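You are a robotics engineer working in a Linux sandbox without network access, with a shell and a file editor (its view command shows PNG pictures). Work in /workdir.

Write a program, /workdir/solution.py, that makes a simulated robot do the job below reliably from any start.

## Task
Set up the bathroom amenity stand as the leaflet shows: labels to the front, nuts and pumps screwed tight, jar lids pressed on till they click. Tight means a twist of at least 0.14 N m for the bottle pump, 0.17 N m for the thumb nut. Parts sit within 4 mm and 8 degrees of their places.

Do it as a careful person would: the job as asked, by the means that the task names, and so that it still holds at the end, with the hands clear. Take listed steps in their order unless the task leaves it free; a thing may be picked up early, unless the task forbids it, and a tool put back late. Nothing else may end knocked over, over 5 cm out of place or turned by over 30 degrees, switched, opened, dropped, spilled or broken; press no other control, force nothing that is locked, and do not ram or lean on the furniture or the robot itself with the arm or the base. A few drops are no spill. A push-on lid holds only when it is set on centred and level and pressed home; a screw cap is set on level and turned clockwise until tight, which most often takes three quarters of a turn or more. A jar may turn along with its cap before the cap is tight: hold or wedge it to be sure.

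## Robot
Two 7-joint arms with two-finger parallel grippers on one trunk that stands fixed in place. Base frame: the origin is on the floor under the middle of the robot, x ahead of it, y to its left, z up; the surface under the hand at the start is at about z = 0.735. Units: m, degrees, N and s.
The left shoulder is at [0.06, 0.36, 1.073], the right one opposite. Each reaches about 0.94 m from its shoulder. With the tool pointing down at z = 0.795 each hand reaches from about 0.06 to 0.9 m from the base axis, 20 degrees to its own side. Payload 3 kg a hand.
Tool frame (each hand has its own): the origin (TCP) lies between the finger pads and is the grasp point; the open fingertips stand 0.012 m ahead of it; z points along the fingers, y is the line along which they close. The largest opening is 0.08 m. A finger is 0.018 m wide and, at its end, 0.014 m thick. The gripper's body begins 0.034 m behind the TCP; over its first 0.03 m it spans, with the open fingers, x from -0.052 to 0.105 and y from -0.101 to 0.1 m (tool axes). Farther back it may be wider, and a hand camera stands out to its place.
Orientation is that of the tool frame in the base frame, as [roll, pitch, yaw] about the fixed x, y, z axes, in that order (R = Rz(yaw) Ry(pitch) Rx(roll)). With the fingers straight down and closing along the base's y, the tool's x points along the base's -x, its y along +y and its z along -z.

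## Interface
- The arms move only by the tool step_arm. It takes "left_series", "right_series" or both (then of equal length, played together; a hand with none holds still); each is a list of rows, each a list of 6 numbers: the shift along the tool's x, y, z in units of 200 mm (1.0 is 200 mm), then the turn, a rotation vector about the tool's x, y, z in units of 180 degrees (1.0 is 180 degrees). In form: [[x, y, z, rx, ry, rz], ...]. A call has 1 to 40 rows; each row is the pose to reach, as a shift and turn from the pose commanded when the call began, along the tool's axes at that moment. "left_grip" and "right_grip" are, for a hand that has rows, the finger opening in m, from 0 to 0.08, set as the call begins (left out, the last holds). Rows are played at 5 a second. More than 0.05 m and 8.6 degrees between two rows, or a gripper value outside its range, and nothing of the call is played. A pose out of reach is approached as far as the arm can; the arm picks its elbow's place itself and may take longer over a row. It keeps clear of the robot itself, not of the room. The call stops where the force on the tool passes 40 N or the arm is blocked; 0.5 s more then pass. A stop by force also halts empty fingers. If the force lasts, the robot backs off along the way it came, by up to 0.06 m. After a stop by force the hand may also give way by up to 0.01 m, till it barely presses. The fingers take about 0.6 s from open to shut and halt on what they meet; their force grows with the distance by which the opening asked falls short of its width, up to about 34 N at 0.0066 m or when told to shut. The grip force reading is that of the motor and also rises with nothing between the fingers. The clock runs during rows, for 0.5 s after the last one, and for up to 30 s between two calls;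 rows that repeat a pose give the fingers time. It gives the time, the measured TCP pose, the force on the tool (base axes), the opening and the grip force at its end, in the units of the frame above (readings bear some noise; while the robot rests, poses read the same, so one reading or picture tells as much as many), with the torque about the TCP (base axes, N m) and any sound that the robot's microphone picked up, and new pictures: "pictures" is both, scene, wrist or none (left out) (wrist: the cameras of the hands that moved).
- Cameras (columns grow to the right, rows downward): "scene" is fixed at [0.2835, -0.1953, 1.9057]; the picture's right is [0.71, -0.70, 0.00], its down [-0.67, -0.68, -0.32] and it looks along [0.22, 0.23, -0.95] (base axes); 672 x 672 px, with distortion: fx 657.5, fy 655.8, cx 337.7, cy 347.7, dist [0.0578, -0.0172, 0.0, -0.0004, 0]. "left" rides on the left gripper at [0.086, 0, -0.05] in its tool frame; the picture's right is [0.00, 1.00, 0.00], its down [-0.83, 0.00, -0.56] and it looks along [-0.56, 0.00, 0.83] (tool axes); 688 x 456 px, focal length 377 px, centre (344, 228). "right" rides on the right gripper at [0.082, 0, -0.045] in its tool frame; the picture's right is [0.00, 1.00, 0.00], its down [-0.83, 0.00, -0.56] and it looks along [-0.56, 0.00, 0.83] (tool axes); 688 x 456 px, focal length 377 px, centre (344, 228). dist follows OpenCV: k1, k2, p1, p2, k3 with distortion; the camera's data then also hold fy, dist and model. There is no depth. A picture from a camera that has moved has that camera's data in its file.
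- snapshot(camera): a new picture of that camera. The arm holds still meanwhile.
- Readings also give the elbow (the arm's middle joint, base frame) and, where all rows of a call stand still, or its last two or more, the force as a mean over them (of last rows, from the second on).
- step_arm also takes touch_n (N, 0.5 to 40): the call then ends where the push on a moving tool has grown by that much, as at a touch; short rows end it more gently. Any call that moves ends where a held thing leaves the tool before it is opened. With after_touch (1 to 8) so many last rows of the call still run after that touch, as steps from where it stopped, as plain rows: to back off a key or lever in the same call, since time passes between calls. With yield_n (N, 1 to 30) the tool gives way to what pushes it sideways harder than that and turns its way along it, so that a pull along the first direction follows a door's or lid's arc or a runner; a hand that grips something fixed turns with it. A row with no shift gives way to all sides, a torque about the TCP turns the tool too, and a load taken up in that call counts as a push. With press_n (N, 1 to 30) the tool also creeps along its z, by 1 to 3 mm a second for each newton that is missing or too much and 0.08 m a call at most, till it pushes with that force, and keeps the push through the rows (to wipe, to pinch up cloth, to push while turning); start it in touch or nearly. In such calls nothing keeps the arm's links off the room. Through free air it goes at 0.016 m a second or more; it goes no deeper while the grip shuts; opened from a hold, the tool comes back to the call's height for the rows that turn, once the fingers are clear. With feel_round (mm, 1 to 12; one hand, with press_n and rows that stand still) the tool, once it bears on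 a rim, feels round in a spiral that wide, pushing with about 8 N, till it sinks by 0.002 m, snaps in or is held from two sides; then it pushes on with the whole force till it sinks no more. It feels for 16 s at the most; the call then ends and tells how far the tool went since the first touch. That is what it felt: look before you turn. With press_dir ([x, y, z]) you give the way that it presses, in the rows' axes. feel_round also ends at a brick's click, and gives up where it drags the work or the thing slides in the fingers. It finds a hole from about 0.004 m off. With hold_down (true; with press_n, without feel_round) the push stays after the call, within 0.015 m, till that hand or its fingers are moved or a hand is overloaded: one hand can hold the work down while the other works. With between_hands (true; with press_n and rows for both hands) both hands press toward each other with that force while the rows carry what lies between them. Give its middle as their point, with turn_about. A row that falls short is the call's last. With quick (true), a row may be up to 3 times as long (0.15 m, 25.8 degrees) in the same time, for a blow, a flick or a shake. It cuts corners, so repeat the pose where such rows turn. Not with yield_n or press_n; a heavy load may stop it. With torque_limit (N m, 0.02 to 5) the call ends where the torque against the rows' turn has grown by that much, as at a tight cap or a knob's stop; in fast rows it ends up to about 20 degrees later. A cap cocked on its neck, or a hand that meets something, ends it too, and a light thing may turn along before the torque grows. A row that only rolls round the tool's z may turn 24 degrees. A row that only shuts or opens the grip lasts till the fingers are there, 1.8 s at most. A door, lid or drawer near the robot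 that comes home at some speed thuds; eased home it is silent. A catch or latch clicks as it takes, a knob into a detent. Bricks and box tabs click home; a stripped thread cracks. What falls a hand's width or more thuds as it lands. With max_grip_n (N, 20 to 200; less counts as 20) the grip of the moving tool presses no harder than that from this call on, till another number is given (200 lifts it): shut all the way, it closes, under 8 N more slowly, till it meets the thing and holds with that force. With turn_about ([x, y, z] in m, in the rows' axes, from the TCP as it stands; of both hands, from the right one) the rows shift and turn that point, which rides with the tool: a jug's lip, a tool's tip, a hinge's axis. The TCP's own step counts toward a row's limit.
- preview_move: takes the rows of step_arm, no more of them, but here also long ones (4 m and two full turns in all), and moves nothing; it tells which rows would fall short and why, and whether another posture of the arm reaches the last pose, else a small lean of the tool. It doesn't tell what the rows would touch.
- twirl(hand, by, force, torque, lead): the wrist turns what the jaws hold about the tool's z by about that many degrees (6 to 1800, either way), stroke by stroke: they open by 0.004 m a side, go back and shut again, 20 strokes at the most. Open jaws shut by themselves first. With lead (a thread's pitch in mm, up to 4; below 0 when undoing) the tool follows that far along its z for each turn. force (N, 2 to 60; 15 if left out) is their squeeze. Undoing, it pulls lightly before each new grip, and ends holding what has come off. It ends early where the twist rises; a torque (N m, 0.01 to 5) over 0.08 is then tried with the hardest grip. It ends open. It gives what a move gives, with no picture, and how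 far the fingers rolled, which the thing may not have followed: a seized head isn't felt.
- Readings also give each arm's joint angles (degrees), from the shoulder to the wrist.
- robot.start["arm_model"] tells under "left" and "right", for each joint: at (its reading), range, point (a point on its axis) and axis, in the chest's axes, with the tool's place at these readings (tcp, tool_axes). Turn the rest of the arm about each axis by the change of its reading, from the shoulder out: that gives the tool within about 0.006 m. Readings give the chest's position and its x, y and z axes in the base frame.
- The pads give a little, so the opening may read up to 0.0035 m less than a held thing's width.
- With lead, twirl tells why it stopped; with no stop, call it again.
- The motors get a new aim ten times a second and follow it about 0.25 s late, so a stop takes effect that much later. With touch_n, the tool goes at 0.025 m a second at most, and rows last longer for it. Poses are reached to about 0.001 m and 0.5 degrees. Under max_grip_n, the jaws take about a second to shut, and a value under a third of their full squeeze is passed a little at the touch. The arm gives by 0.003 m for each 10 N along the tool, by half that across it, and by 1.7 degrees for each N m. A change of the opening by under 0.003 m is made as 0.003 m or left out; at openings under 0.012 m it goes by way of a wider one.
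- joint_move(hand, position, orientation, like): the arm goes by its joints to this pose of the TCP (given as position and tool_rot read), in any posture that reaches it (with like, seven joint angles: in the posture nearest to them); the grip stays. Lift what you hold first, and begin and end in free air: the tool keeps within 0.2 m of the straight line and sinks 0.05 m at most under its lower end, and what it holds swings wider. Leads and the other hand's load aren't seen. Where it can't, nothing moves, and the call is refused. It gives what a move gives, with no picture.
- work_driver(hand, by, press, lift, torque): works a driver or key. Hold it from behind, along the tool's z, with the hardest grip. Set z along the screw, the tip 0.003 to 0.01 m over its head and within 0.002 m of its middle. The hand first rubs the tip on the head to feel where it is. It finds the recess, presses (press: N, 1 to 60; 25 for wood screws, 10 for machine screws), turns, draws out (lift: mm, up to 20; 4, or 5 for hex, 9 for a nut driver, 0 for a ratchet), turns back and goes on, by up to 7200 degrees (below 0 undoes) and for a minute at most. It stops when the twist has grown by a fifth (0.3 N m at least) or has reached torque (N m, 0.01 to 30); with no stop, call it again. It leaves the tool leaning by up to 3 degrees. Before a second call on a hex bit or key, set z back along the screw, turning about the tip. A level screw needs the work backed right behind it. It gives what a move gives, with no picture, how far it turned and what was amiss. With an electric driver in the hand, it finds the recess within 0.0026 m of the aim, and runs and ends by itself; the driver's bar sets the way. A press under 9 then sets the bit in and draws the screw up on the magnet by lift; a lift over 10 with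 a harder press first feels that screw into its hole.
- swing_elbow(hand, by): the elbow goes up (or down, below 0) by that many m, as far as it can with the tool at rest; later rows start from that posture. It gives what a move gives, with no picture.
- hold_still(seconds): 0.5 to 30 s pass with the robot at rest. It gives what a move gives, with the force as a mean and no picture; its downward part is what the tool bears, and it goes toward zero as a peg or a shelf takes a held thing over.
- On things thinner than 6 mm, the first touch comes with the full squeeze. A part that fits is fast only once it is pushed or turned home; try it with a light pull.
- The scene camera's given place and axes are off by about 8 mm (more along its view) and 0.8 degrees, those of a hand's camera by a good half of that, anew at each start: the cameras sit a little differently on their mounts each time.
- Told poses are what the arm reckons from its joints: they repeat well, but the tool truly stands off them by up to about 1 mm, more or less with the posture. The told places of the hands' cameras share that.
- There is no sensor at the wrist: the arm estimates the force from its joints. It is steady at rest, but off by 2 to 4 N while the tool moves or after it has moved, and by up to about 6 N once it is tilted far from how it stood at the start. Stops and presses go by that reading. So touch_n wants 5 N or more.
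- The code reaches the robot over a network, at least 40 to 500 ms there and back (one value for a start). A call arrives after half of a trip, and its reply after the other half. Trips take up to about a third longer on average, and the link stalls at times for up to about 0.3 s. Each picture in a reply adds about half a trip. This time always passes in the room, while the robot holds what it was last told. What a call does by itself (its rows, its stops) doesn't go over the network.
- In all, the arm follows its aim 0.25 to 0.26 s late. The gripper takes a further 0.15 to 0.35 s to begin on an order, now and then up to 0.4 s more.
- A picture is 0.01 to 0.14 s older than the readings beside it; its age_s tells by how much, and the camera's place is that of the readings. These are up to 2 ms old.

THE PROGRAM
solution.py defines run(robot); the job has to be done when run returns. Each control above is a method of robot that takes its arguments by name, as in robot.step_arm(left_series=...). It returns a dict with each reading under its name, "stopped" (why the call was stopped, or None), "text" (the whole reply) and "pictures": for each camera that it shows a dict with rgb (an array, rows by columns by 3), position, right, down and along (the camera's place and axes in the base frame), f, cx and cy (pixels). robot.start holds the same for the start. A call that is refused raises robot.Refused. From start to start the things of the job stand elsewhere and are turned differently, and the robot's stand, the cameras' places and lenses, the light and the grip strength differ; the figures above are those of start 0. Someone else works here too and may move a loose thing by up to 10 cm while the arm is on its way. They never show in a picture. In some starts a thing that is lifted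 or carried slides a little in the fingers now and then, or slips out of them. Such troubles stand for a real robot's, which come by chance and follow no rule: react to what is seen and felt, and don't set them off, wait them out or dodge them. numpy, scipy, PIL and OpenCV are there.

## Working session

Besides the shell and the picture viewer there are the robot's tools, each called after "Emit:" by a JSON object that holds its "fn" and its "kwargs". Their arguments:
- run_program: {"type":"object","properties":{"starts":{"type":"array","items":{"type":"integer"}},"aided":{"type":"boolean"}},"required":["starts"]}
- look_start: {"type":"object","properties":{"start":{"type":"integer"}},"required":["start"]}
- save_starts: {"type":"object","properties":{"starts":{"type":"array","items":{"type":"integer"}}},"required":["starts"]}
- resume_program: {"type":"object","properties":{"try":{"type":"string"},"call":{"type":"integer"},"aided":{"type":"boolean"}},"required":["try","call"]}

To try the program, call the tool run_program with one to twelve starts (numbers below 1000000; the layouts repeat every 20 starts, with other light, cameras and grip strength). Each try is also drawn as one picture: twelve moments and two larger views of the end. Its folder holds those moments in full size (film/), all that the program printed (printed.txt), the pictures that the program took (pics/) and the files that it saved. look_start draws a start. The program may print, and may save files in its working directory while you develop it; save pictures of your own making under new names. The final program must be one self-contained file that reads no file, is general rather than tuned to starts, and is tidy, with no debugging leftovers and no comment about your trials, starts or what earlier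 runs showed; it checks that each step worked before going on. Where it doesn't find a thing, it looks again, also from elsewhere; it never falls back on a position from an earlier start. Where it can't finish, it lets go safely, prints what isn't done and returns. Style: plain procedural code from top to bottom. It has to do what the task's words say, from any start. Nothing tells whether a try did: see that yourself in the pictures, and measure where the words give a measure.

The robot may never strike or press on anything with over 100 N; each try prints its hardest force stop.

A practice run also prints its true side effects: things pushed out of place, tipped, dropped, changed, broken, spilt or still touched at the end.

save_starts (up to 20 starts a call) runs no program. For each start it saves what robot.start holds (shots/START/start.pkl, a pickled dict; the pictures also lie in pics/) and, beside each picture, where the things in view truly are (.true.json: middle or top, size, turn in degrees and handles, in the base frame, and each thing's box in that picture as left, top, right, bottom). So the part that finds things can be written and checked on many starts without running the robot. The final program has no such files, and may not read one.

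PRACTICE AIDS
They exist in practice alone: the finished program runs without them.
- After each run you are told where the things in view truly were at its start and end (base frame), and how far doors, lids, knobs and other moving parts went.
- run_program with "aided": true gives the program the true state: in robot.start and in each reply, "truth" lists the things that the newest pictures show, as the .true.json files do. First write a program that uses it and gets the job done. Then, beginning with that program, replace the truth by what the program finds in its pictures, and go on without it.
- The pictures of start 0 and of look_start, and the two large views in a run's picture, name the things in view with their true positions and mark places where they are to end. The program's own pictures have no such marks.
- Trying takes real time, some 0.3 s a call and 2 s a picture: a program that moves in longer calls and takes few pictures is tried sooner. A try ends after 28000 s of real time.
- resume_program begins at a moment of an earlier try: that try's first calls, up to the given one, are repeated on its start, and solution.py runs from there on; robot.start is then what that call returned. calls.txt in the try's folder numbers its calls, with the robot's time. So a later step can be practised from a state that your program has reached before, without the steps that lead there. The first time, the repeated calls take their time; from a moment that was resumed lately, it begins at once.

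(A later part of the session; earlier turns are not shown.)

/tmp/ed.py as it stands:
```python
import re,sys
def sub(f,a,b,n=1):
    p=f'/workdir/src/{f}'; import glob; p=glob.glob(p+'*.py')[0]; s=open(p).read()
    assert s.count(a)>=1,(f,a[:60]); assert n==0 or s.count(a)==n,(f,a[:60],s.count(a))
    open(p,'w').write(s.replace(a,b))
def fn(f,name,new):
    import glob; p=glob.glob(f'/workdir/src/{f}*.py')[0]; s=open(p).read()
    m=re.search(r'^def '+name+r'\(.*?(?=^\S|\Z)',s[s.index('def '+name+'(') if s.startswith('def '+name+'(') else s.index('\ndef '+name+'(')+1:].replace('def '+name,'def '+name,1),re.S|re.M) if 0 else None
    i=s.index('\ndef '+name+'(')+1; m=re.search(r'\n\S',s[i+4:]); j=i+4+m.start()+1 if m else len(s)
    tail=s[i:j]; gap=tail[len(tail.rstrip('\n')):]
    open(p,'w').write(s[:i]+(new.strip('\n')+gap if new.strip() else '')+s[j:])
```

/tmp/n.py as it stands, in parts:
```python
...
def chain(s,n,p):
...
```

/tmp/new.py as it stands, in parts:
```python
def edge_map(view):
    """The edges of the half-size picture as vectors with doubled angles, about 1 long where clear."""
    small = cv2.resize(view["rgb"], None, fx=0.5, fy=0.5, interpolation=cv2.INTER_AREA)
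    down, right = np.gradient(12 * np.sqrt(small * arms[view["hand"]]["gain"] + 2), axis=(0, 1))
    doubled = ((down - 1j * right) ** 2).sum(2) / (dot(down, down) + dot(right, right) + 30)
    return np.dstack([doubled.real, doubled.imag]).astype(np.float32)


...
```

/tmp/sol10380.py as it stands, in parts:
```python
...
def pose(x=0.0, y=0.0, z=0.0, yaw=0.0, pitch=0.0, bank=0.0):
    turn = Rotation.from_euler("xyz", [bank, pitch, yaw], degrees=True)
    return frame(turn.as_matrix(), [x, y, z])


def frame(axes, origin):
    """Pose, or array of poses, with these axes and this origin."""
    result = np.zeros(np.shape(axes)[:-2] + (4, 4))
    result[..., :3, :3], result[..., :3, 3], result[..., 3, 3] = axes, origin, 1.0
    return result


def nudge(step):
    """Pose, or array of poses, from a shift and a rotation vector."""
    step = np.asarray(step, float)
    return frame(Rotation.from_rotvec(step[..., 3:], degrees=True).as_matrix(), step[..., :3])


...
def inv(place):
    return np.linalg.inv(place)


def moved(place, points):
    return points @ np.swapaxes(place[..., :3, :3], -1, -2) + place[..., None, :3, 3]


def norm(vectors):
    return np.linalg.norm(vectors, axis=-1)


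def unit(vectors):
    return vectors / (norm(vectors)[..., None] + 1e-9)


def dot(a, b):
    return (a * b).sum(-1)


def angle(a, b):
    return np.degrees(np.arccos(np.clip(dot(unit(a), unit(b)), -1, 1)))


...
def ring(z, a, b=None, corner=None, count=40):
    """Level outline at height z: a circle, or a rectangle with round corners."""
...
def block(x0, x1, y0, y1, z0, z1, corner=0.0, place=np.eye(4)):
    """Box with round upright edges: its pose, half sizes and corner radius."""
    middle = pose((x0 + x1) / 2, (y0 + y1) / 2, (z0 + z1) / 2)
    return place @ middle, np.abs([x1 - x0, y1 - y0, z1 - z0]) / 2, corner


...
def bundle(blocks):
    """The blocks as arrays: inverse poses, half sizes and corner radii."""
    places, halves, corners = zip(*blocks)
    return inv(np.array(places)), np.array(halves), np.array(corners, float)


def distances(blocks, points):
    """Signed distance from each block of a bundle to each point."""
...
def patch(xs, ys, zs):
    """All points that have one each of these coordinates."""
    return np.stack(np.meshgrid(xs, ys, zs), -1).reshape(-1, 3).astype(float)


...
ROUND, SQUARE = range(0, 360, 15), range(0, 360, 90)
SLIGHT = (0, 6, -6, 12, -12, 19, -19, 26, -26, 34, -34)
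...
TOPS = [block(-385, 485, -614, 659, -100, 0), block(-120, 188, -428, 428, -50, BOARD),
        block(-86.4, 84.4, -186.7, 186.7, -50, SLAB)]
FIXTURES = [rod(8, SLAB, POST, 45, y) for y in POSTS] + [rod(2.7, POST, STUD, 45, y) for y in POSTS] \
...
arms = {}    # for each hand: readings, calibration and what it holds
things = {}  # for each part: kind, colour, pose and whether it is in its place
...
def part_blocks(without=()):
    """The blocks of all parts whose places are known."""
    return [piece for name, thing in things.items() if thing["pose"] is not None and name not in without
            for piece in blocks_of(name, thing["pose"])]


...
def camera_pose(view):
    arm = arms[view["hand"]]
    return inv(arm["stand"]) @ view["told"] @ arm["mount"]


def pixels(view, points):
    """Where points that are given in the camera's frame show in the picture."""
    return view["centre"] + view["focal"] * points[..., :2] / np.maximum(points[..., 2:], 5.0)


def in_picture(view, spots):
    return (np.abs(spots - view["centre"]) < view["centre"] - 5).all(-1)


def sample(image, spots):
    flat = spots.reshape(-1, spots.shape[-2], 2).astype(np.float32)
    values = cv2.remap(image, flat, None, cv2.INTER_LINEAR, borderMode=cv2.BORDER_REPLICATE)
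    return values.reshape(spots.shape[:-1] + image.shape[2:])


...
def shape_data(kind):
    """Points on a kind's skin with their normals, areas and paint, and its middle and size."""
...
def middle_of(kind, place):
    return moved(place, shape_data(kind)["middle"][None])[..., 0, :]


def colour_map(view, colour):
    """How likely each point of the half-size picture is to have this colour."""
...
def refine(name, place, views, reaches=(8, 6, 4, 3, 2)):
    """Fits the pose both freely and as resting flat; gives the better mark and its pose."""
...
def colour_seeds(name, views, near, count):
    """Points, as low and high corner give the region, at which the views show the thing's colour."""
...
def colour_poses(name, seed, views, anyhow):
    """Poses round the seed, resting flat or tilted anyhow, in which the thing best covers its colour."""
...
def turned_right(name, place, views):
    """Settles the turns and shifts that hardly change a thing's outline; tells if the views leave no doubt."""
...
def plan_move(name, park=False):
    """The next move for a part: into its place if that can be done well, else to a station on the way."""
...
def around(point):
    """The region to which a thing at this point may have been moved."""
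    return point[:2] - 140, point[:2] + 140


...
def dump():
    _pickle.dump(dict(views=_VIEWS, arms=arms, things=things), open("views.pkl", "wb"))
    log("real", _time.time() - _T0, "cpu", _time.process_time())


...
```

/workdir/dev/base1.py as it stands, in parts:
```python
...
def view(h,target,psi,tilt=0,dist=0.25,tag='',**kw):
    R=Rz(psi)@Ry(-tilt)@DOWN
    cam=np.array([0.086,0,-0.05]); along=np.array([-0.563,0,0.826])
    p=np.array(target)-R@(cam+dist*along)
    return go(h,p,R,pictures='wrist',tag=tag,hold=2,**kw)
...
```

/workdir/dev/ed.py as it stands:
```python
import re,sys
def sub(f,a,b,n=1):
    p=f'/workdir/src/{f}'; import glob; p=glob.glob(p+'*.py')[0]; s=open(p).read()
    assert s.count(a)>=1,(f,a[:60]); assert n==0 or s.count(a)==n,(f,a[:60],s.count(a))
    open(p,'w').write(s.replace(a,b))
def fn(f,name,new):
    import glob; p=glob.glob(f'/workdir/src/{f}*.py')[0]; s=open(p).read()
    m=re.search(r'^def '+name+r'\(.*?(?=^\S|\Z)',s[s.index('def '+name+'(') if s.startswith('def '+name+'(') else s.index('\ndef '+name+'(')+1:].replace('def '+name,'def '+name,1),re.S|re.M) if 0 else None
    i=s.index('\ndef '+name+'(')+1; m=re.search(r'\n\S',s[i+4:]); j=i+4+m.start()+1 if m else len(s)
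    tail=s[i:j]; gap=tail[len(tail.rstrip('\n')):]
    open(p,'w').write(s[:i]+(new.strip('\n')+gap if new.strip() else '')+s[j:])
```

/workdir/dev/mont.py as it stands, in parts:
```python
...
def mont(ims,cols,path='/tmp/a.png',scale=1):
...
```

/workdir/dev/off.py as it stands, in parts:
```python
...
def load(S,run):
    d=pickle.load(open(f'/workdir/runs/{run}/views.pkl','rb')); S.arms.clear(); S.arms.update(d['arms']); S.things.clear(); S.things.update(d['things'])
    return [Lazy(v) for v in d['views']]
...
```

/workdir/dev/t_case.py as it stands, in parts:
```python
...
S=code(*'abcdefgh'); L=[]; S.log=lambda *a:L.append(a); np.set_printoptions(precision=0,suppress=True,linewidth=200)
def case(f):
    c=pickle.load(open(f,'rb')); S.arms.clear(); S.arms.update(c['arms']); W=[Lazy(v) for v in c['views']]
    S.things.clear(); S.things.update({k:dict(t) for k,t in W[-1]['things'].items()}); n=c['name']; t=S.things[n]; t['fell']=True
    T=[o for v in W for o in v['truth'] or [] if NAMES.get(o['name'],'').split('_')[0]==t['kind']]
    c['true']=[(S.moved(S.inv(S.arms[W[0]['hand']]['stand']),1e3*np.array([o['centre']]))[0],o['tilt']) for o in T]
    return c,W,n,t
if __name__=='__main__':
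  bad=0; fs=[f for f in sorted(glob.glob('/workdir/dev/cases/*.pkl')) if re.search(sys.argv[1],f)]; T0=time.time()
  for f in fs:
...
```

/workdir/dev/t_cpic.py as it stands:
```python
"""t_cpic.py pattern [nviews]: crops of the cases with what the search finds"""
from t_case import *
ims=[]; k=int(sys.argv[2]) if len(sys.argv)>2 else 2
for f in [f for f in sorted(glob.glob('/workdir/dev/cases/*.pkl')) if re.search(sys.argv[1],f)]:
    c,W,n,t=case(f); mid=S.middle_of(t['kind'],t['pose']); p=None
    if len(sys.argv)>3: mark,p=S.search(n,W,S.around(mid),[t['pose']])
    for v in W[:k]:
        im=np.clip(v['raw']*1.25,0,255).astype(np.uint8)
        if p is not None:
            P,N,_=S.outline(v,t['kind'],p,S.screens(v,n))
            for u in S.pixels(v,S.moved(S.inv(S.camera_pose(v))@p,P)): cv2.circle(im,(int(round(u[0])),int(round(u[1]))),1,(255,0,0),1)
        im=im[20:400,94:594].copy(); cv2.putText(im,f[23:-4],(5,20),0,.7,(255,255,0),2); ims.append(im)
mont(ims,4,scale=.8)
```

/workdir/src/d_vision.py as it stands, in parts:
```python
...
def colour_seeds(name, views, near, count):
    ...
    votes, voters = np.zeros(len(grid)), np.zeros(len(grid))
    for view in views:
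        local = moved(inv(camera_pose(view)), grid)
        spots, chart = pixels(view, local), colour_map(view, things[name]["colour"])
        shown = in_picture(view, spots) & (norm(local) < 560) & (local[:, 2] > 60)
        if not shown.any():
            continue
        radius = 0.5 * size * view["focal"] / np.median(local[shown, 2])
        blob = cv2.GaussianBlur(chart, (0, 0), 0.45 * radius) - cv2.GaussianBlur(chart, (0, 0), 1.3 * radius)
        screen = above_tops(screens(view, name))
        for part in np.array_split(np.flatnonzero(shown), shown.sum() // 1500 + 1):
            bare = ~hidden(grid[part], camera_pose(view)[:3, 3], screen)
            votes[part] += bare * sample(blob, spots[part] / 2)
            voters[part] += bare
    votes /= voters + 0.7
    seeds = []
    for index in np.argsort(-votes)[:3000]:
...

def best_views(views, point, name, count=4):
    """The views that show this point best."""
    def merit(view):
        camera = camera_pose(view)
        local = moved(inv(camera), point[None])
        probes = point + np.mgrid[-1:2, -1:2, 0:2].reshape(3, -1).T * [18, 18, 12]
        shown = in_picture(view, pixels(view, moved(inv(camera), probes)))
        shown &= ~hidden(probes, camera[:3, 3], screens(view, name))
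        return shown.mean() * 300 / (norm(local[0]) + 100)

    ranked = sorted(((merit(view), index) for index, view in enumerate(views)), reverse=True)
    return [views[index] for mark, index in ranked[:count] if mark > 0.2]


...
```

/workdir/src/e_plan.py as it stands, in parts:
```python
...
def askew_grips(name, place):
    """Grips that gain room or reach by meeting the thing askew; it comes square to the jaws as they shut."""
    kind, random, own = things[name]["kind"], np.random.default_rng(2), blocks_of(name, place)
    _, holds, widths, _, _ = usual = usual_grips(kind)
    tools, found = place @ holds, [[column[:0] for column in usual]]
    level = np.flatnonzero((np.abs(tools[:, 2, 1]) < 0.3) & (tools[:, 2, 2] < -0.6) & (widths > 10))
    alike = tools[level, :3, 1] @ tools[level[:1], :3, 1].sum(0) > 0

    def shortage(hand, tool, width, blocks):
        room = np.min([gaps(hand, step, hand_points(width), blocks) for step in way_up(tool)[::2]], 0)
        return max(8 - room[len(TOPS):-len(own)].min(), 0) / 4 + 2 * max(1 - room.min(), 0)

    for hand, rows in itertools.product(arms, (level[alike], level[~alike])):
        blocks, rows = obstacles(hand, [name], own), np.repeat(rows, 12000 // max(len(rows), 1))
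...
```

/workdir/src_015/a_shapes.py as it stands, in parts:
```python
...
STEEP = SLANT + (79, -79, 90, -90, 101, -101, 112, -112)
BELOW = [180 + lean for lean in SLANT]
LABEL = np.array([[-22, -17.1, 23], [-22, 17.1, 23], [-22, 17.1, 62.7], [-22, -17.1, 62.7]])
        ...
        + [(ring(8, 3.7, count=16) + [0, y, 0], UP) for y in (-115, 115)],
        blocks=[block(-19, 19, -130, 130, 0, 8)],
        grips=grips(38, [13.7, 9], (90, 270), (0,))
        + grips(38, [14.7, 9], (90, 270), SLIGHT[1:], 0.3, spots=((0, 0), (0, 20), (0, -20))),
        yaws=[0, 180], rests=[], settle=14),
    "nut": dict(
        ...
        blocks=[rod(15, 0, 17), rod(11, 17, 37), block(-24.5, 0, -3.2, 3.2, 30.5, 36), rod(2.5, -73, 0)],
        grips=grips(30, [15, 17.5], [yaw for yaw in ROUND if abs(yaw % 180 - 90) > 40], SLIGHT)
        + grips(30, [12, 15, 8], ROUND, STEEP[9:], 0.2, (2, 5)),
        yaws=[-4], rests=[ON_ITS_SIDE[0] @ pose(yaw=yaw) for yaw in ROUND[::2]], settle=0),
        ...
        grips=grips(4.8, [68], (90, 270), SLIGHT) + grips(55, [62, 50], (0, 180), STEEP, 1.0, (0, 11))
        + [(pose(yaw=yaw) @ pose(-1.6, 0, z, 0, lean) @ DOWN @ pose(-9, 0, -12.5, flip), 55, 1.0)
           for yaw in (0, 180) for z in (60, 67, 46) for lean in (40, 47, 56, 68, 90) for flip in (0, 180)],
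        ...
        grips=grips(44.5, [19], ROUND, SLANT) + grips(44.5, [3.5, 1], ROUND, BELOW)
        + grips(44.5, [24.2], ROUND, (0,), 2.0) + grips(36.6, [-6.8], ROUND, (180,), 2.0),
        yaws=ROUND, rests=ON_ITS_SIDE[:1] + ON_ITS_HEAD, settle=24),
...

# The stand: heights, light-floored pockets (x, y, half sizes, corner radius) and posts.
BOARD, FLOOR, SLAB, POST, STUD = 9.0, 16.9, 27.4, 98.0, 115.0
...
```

View /tmp/a.png

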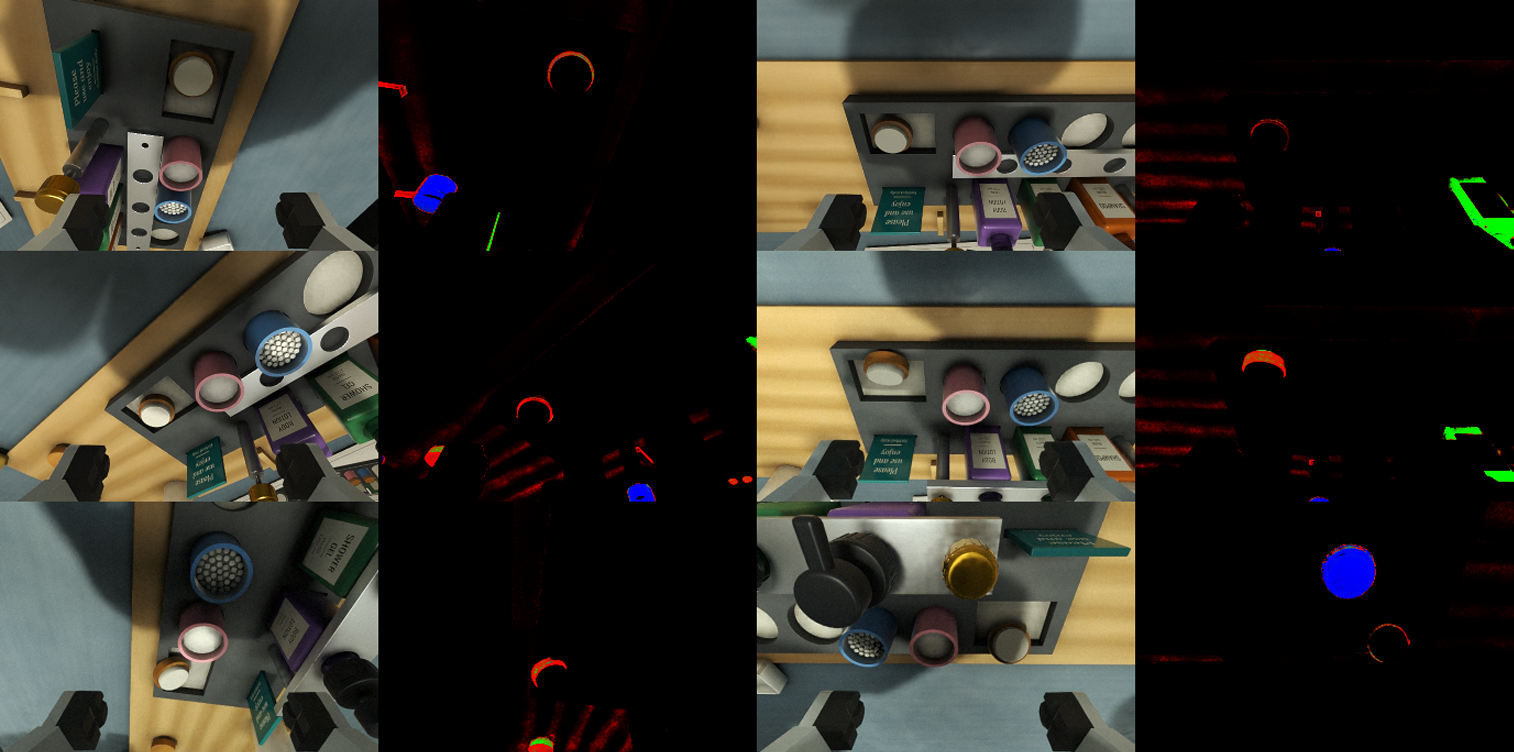

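```bash
cd /workdir/dev; export OMP_NUM_THREADS=1; cat > /tmp/e2.py <<'EOF'
import sys; sys.path.insert(0,'/workdir/dev')
from ed import *
sub('d','''def best_views(views''','''def edge_map(view):
    """The edges of the half-size picture as vectors with doubled angles, about 1 long where they are clear."""
    small = cv2.resize(view["rgb"], None, fx=0.5, fy=0.5, interpolation=cv2.INTER_AREA)
    down, right = np.gradient(12 * np.sqrt(small * arms[view["hand"]]["gain"] + 2), axis=(0, 1))
    doubled = ((down - 1j * right) ** 2).sum(2) / (dot(down, down) + dot(right, right) + 30)
    return np.dstack([doubled.real, doubled.imag]).astype(np.float32)


def stroke_marks(kind, places, view, blur):
    """How well a long thing's strokes follow the view's edges in these poses."""
    lines, marks = STROKES[kind][0], []
    points = np.vstack([(line[1:] + line[:-1]) / 2 for line in lines])
    ends = np.float32([points, points + np.vstack([unit(np.diff(line, axis=0)) for line in lines])])
    edges = cv2.GaussianBlur(edge_map(view), (0, 0), blur) * np.float32(blur + 0.5)
    black, white = (cv2.GaussianBlur(colour_map(view, paint), (0, 0), blur / 2) for paint in ("black", "white"))
    for part in np.array_split(np.float32(inv(camera_pose(view)) @ places), len(places) // 20000 + 1):
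        spots, ahead = (pixels(view, moved(part, end)) for end in ends)
        x, y = np.moveaxis(unit(ahead - spots), -1, 0)
        along = dot(sample(edges, spots / 2), np.dstack([x * x - y * y, 2 * x * y]))
        marks.append((np.minimum(along, 1) * in_picture(view, spots)).mean(1))
        if kind == "pump":
            head = pixels(view, moved(part, patch(0, 0, (2, 12, 22, 32))))
            marks[-1] += 2 * (sample(white, spots / 2).mean(1) + 0.2) \\
                * (sample(black, head / 2) * in_picture(view, head)).mean(1)
    return np.hstack(marks)


def stroke_poses(name, views, near):
    """Poses in the region, picked out of many by its edges, in which a long thing may have come to lie."""
    kind, random, count = things[name]["kind"], np.random.default_rng(3), 200000
    (_, tilt, tilts, strides), data = STROKES[kind], shape_data(kind)
    turns = np.c_[tilt + tilts * random.normal(size=(count, 2)), random.uniform(0, 360, count)]
    places = frame(Rotation.from_euler("yxz", turns, degrees=True).as_matrix(),
                   np.c_[random.uniform(*near, (count, 2)), np.zeros(count)])
    skin, others = moved(np.float32(places), np.float32(data["points"][::7])), part_blocks([name])
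    grounds = [(np.abs(skin[..., :2] - middle[:2, 3]) < half[:2]).all(-1) * (middle[2, 3] + half[2])
               for middle, half, _ in TOPS]
    places[:, 2, 3] = (np.max(grounds, 0) - skin[..., 2]).max(1)
    for blur, keep in ((4, 1500), (4, 600), (3, 300), (2.5, 150), (2, 80), (1.5, 40), (1.2, 24), (1, 16)):
        steps = random.normal(size=(len(places), max(30000 // len(places), 1), 6)) * blur * strides
        steps *= np.linspace(0, 1, steps.shape[1])[:, None]
        trials = (places[:, None] @ nudge(steps.reshape(-1, 6)).reshape(len(places), -1, 4, 4)).reshape(-1, 4, 4)
        places = trials[np.argsort(-sum(stroke_marks(kind, trials, view, blur) for view in views))[:30000]]
        places = places[np.sort(np.unique(np.round(places[:, :3, 3] / 10), axis=0, return_index=True)[1])]
        free = distances(bundle(FIXTURES + others), middle_of(kind, places[:3 * keep])).min(0) > 0
        places = places[:3 * keep][free][:keep]
    return places


def best_views(views''')
fn('d','search','''def guesses(name, views, near):
    """Rough poses of the thing in the region, in batches; a fallen thing may lie anyhow."""
    fell = things[name]["fell"]
    if fell and things[name]["kind"] in STROKES:
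        yield stroke_poses(name, best_views(views, np.r_[np.mean(near, 0), 30], name) or views[:1], near)
    for seed in colour_seeds(name, views, near, 8 if fell else 5):
        chosen = best_views(views, seed, name)
        for anyhow in (False, True)[:1 + fell] if chosen else ():
            yield colour_poses(name, seed, chosen, anyhow)


def search(name, views, near, hints=()):
    """The pose that the views bear out best, among the hints and in the region, and its mark."""
    best, (quick, enough) = (0.0, None), (0.9, 0.8) if things[name]["fell"] else (0.6, 0.75)
    for batch in itertools.chain([hints], guesses(name, views, near)):
        for place in batch:
            chosen = best_views(views, middle_of(things[name]["kind"], place), name)
            if chosen:
                best = max(best, refine(name, place, chosen), key=lambda found: found[0])
        if best[0] > (quick if batch is hints else enough):
            break
    return best
''')
sub('d','''        blob = cv2.GaussianBlur(chart''','''        if kind == "lid" and things[name]["fell"]:  # on its head it shows only a thin ring of its colour
            chart = cv2.dilate(chart, np.ones((int(radius / 3) * 2 + 1,) * 2, np.uint8))
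        blob = cv2.GaussianBlur(chart''')
sub('a','''# The stand: heights''','''# The long things: strokes along their edges, their likely tilts with the spreads, and strides for a search.
STROKES = dict(
    bar=([patch(x, np.linspace(-130, 130, 8), 8) for x in (-19, 19)]
         + [patch((-19, 0, 19), y, 8) for y in (-130, 130)]
         + [ring(8, 13.3, count=8)[np.arange(9) % 8] + [0, y, 0] for y in (-65, 0, 65)],
         (0, 0), (25, 5), (1.2, 3, 1.2, 0.7, 2.5, 0.7)),
    pump=([patch(0, 0, np.linspace(-73, -3, 11))], (0, 80), (0, 30), (1.5, 1.5, 2, 2, 2, 0)))

# The stand: heights''')
EOF
python3 /tmp/e2.py; (python3 t_case.py '015_1[67]._[0]|015_16._[1]' > /tmp/c1.txt &  python3 t_case.py '015_1[67]._[2-9]|015_17._1' > /tmp/c2.txt; wait); cat /tmp/c1.txt /tmp/c2.txt
```

```text
!! 015_160_117_nut old 0.846 new 0.82 True [ 4. -4. 41.] tilt 12 err 12 truetilt 89 0.9s
!! 015_164_192_pump old 0.542 new 0.43 None [33. 13. 91.] tilt 9 err 13 truetilt 14 21.8s
   015_168_151_pump old 0.234 new 0.62 False [139.  61.  24.] tilt 90 err 5 truetilt 91 23.0s
   015_169_079_bar old 0.361 new 0.95 True [-100.  103.   20.] tilt 30 err 0 truetilt 30 11.5s
!! 015_169_139_nut old 0.218 new 0.23 None [ 45. 159.   9.] tilt 0 err 189 truetilt 180 1.2s
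   015_171_083_bar old 0.38 new 0.95 True [-93. 140.  22.] tilt 47 err 1 truetilt 48 11.4s
3 bad of 35 189s
   015_168_211_sign old 0.438 new 1.02 True [  37. -281.    9.] tilt 39 err 2 truetilt 40 2.4s
   015_168_303_lid old 0.174 new 0.75 True [ -41. -143.   33.] tilt 177 err -1 truetilt 0 8.2s
!! 015_169_215_pump old 0.444 new 0.61 False [25. 67. 43.] tilt 149 err 33 truetilt 14 18.8s
   015_169_251_sign old 0.458 new 0.82 True [  58. -280.   34.] tilt 90 err 1 truetilt 90 2.2s
!! 015_171_169_pump old 0.456 new 0.44 None [ 21. 170.  24.] tilt 90 err 121 truetilt 95 17.8s
   015_172_143_lid old 0.416 new 0.71 True [ -62. -131.   42.] tilt 158 err -1 truetilt 0 11.2s
!! 015_179_402_lid old 0.874 new 0.95 True [-44. -54.  36.] tilt 36 err 68 truetilt 0 2.7s
3 bad of 48 241s
```

```bash
cd /workdir/dev; export OMP_NUM_THREADS=1; cat > /tmp/e3.py <<'EOF'
import sys; sys.path.insert(0,'/workdir/dev')
from ed import *
sub('a','''        blocks=[block(-19, 19, -130, 130, 0, 8)],
        grips=grips(38, [13.7, 9], (90, 270), (0,))
        + grips(38, [14.7, 9], (90, 270), SLIGHT[1:], 0.3, spots=((0, 0), (0, 20), (0, -20))),
''','''        blocks=[block(x, x + 7, -130, 130, 0, 8) for x in (-19, 12)]
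        + [block(-12, 12, y0, y1, 0, 8) for y0, y1 in ((-130, -74), (-56, -9), (9, 56), (74, 130))],
        grips=grips(38, [13.7, 9], (90, 270), (0,))
        + grips(38, [14.7, 9], (90, 270), SLIGHT[1:], 0.3, spots=((0, 0), (0, 20), (0, -20)))
        + grips(46, [14], (0, 180), SLIGHT[:5], 5.0, spots=((0, 32.5), (0, -32.5))),
''')
sub('e','(np.abs(tools[:, 2, 1]) < 0.3) & (tools[:, 2, 2] < -0.6) & (widths > 10))','(np.abs(tools[:, 2, 1]) < 0.8) & (tools[:, 2, 2] < -0.6) & (widths > 10))')
EOF
cp -r ../src ../src_016a; python3 /tmp/e3.py
cat > t_cplan.py <<'EOF'
"""search + plan on the saved cases"""
from t_case import *
G={p[0]:p for p in S.PARTS}
def found(f):
    c,W,n,t=case(f); cache='/tmp/found_'+f[19:]
    if os.path.exists(cache): p=pickle.load(open(cache,'rb'))
    else:
        mark,p=S.search(n,W,S.around(S.middle_of(t['kind'],t['pose'])),[t['pose']])
        p=S.turned_right(n,p,W)[0] if mark>.45 else None; pickle.dump(p,open(cache,'wb'))
    for a in S.arms.values(): a.update(failed=[],holds=None,grip=None)
    t['pose']=p; t['moves']=0; return n,t,p
import os
if __name__=='__main__':
  for f in [f for f in sorted(glob.glob('/workdir/dev/cases/*.pkl')) if re.search(sys.argv[1],f)]:
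    n,t,p=found(f); t0=time.time()
    if p is None: continue
    try: m=S.plan_move(n); a=L[-1]; out=[m['hand'][0],a[3],round(m['cost'],1),'grip',a[6],'askew',a[8],m['width'],m['wide']]
    except RuntimeError as e: out=['FAIL']
    print(f[23:-4],S.middle_of(t['kind'],p),'tilt',round(S.angle(p[:3,2],S.UP)),*out,f'{time.time()-t0:.0f}s',flush=True)
EOF
(python3 t_cplan.py 'bar|pump' > /tmp/c1.txt &  python3 t_cplan.py 'sign|mug|lid' > /tmp/c2.txt; wait); cat /tmp/c1.txt /tmp/c2.txt
```

```text
160_063_bar [-12.  42.  32.] tilt 0 r relay 9.6 grip [ 0. 32. 14.  0.  6.  0.] askew [ 0. -0.  0.] 46 51.0 31s
160_151_pump [ 69.  56. 119.] tilt 4 FAIL 9s
164_099_bar [-13.  37.  32.] tilt 0 l relay 9.1 grip [ 0. 32. 14.  0.  6.  0.] askew [ 0. -0.  0.] 46 51.0 29s
164_163_pump [198. 151.  21.] tilt 98 l relay 26.1 grip [  -9.    5.    4.  -28. -103.  -21.] askew [  7. -10.  30.] 30 59.00320613224727 12s
168_095_bar [ 2. 65. 32.] tilt 0 r relay 10.5 grip [  0. -32.  14.   0.   6.   0.] askew [ 0. -0.  0.] 46 51.0 30s
168_140_pump [ 44. 102. 135.] tilt 7 l final 0.3 grip [   0.    0.   15.   -0.   -0. -135.] askew [0. 0. 0.] 30 48 0s
168_151_pump [123.  52.  24.] tilt 90 r relay 11.0 grip [  1.  -2.   8.  91. -52.  91.] askew [-0.  0. -0.] 30 48 3s
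169_079_bar [-102.  103.   24.] tilt 30 r final 2.4 grip [  0.   0.  15.   5.   5. -90.] askew [ 0.  0. -0.] 38 56 0s
169_197_pump [ 69. 211.  24.] tilt 90 l relay 21.3 grip [ -0.  -8.   2.  71.  71. -68.] askew [ 3.  0. 35.] 30 59.64442418085053 21s
169_215_pump [31. 74. 27.] tilt 149 FAIL 14s
171_083_bar [-96. 140.  25.] tilt 47 l relay 11.7 grip [  0. -32.  14.  19.  -0. 179.] askew [-0. -0.  0.] 46 51.0 15s
171_243_pump [ 66. 123. 118.] tilt 11 FAIL 8s
171_275_pump [ 73. 147.  43.] tilt 101 r relay 19.6 grip [  -7.    4.   -2. -132.   35.   89.] askew [ 16.  -2. -32.] 30 61.204360255392274 35s
172_051_bar [-52.   3.  33.] tilt 1 l relay 8.5 grip [  0.  32.  14.   0.   0. 180.] askew [0. 0. 0.] 46 51.0 21s
172_087_pump [144. 322. 108.] tilt 0 l final 0.9 grip [   0.    0.   18.   -0.   -0. -150.] askew [ 0.  0. -0.] 30 48 1s
179_072_bar [-49.  26.  32.] tilt 0 l relay 8.4 grip [ 0. 32. 14.  0.  0.  0.] askew [0. 0. 0.] 46 51.0 21s
179_123_pump [ 35. 273.  30.] tilt 78 l relay 8.8 grip [  5.   1.  13. -10.  79.  13.] askew [-0.  0. -0.] 30 48 4s
160_184_sign [  81. -197.   24.] tilt 89 r relay 20.0 grip [  -9.    0.   46. -128.    0.  127.] askew [-22.   4.   6.] 55.0 80 16s
160_453_lid [ -60. -309.   18.] tilt 0 r final 0.3 grip [  0.   0.  19.   0.   0. -30.] askew [0. 0. 0.] 44.5 62.5 0s
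160_464_mug [-17.  56.  76.] tilt 23 r final 1.0 grip [  0.   0.  70. -30.   0. 178.] askew [0. 0. 0.] 57.0 75.0 1s
164_202_sign [  -4. -230.   38.] tilt 137 r relay 19.9 grip [-15.   0.  35.  -0. -96.   0.] askew [-1. -0. -1.] 55.0 73.72081373089694 28s
164_430_lid [ -72. -211.   17.] tilt 0 r final 0.3 grip [ 0.  0. 19.  0.  0. 60.] askew [0. 0. 0.] 44.5 62.5 0s
168_211_sign [  47. -302.   37.] tilt 39 r final 5.1 grip [-13.   0.  64. -62.   0. 169.] askew [-0.  0.  0.] 55.0 65.0 1s
168_303_lid [ -41. -143.   25.] tilt 177 FAIL 38s
168_389_mug [ 100. -357.   50.] tilt 0 r final 0.2 grip [ 0.  0. 77.  0.  0. 90.] askew [0. 0. 0.] 57.0 75.0 1s
168_469_mug [-22.   6.  98.] tilt 65 l final 4.1 grip [  0.   0.  77.   3. -12.  30.] askew [0. 0. 0.] 57.0 67.0 7s
169_251_sign [  73. -247.   34.] tilt 90 FAIL 1s
169_319_lid [ -46. -112.   28.] tilt 8 r final 5.6 grip [  0.   0.  24.   0.   0. 150.] askew [0. 0. 0.] 44.5 54.5 2s
169_330_mug [  2. -40.  71.] tilt 58 r relay 14.8 grip [  -3.   -1.   83.   74.   10. -149.] askew [-4.  5. 23.] 57.0 80 59s
169_361_mug [ 178. -235.   50.] tilt 0 r final 0.0 grip [ 0.  0. 70.  0.  0. 75.] askew [ 0.  0. -0.] 57.0 75.0 0s
171_314_sign [  38. -288.   45.] tilt 4 r final 2.4 grip [  0.   0.  68.  -5.  -5. -90.] askew [-0. -0. -0.] 4.8 22.8 0s
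171_361_lid [-49. -21.  78.] tilt 0 r final 0.4 grip [  0.   0.  19.   0.   0. -75.] askew [0. 0. 0.] 44.5 62.5 1s
172_102_sign [  45. -160.   64.] tilt 0 r final 0.7 grip [  0.   0.  68.  -5.  -5. -90.] askew [-0. -0. -0.] 4.8 22.8 0s
172_143_lid [ -66. -131.   34.] tilt 158 l relay 13.3 grip [  -2.    0.   -2. -173.   23.   31.] askew [ 3.  0. -2.] 44.5 64.73432228532201 30s
172_221_lid [ -58. -312.   18.] tilt 0 r final 0.1 grip [  0.   0.  19.   0.   0. -30.] askew [0. 0. 0.] 44.5 62.5 0s
172_232_mug [-43. 101.  56.] tilt 65 l final 5.3 grip [  0.   0.  77. -34.   9. 147.] askew [ 0.  0. -0.] 57.0 75.0 3s
172_241_mug [ 115. -274.   36.] tilt 88 r relay 5.9 grip [  0.   0.  70.   4. -34.  15.] askew [-0. -0.  0.] 57.0 75.0 2s
179_170_sign [   4. -143.   30.] tilt 90 l final 6.4 grip [-14.   0.  46. -85.   0. 159.] askew [-0. -0. -0.] 55.0 73.0 2s
179_402_lid [-40. -56.  43.] tilt 36 r relay 5.6 grip [  0.   0.  19.   0. -34.   0.] askew [ 0. -0.  0.] 44.5 62.5 1s
```

```bash
cd /workdir/dev; export OMP_NUM_THREADS=1; cat > /tmp/e4.py <<'EOF'
import sys; sys.path.insert(0,'/workdir/dev')
from ed import *
sub('e','(np.abs(tools[:, 2, 1]) < 0.8) & (tools[:, 2, 2] < -0.6) & (widths > 10))','(np.abs(tools[:, 2, 1]) < 0.4) & (tools[:, 2, 2] < -0.6) & (widths > 10))')
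sub('a','''        grips=grips(30, [15, 17.5], [yaw for yaw in ROUND if abs(yaw % 180 - 90) > 40], SLIGHT)
''','''        grips=grips(30, [15, 17.5], BESIDE_NOZZLE, SLIGHT) + grips(21.4, [37], BESIDE_NOZZLE, SLIGHT[:5], 3.0)
''')
sub('a','''BELOW = [''','''BESIDE_NOZZLE = [yaw for yaw in ROUND if abs(yaw % 180 - 90) > 40]
BELOW = [''')
sub('a','''        + [(pose(yaw=yaw) @ pose(-1.6''','''        + grips(4.8, [50], (90, 270), (45, -45, 56, -56), 1.0, (21,))
        + [(pose(yaw=yaw) @ pose(-1.6''')
sub('a','grips(36.6, [-6.8], ROUND, (180,), 2.0)','grips(36.6, [-6.8, -8.3], ROUND, BELOW[:3], 2.0)')
EOF
python3 /tmp/e4.py; (python3 t_cplan.py '160_151|171_243|171_083' > /tmp/c1.txt &  python3 t_cplan.py '168_303|169_251' > /tmp/c2.txt; wait); cat /tmp/c1.txt /tmp/c2.txt
```

```text
160_151_pump [ 69.  56. 119.] tilt 4 FAIL 8s
171_083_bar [-96. 140.  25.] tilt 47 l relay 11.7 grip [  0. -32.  14.  19.  -0. 179.] askew [-0. -0.  0.] 46 51.0 15s
171_243_pump [ 66. 123. 118.] tilt 11 r final 5.9 grip [ 0.  0. 37. -2.  6. 30.] askew [-0.  0. -0.] 21.4 26.4 7s
168_303_lid [ -41. -143.   25.] tilt 177 r relay 14.8 grip [   0.    0.   -8. -166.   69.    0.] askew [-0.  0.  0.] 36.6 54.6 29s
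169_251_sign [  73. -247.   34.] tilt 90 FAIL 1s
```

```bash
cd /workdir/dev; export OMP_NUM_THREADS=1; cat > /tmp/t1.py <<'EOF'
import sys; sys.path.insert(0,'/workdir/dev')
from t_cplan import *
import traceback
np.set_printoptions(precision=2)
n,t,p=found('/workdir/dev/cases/015_169_251_sign.pkl'); print(p)
try: S.plan_move(n)
except Exception: traceback.print_exc()
for k,x in S.things.items():
    if x['pose'] is not None and S.norm((x['pose']-p)[:2,3])<160: print(k,x['pose'][:3,3],x['pose'][2,2])
EOF
python3 /tmp/t1.py; python3 t_cpic.py '169_251|160_151' 2 s
```

```text
[[   0.78    0.46    0.43   57.61]
 [  -0.37   -0.22    0.9  -279.7 ]
 [   0.51   -0.86   -0.     34.36]
 [   0.      0.      0.      1.  ]]
sign [  57.61 -279.7    34.36] -0.0024106815645415407
blue jar [  28.7  -250.72    8.89] 0.9999999985322738
pink jar [  37.09 -332.66    8.89] 0.9999999988890231
blue jar's lid [ -60.68 -245.01    8.96] 0.9999999991747686
pink jar's lid [ -55.99 -332.47    8.74] 0.999999999283432
right mug [ 126.24 -383.5     9.21] 0.9999999984249375
left mug [ 177.8  -234.42    8.83] 0.999999993450207Traceback (most recent call last):
  File "/tmp/t1.py", line 6, in <module>
    try: S.plan_move(n)
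         ~~~~~~~~~~~^^^
  File "/tmp/sol10473.py", line 1642, in plan_move
    raise RuntimeError("no grip has room")
RuntimeError: no grip has room
```

View /tmp/a.png

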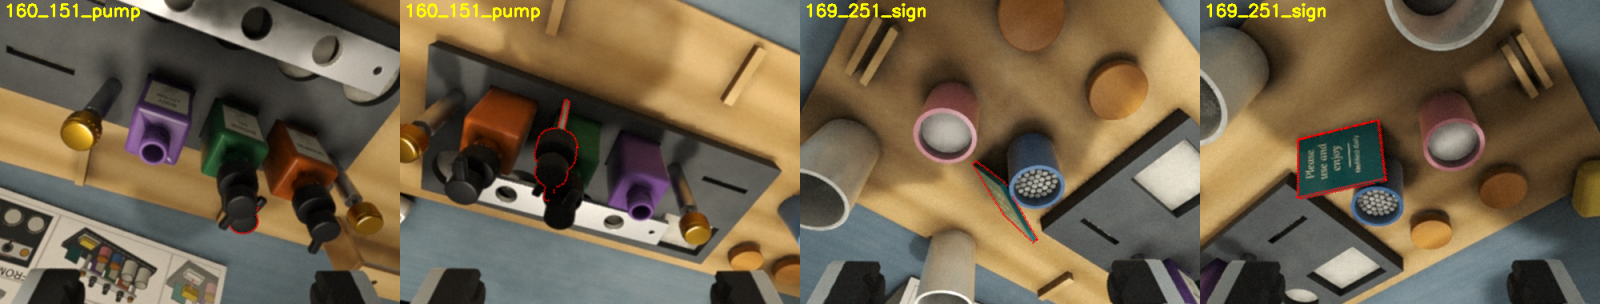

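```bash
cd /workdir/dev; export OMP_NUM_THREADS=1; cat > /tmp/t2.py <<'EOF'
import sys; sys.path.insert(0,'/workdir/dev')
from t_case import *
ims=[]
for pat,k in (('168_151_pump',1),('168_151_pump',0),('164_192_pump',1),('169_215_pump',1),('171_275_pump',1),('169_251_sign',0)):
    c,W,n,t=case(f'/workdir/dev/cases/015_{pat}.pkl'); v=W[k]; im=np.clip(v['raw']*1.25,0,255).astype(np.uint8)
    for m,h,cc in S.FIXTURES[4:]:
        P=S.moved(m,S.patch((-h[0],h[0]),(-h[1],h[1]),(h[2],))); u=S.pixels(v,S.moved(S.inv(S.camera_pose(v)),P))[[0,1,3,2]]
        cv2.polylines(im,[u.round().astype(np.int32)],True,(255,0,0),1)
    ims.append(im)
mont(ims,3,scale=.8)
EOF
python3 /tmp/t2.py; grep -n "fingers met" -B7 $(ls -d /workdir/*/015*/*168* /workdir/*015*/*168* 2>/dev/null | head -1)/log.txt | cut -c1-260 | head -60
```

```text
grep: /log.txt: No such file or directory
```

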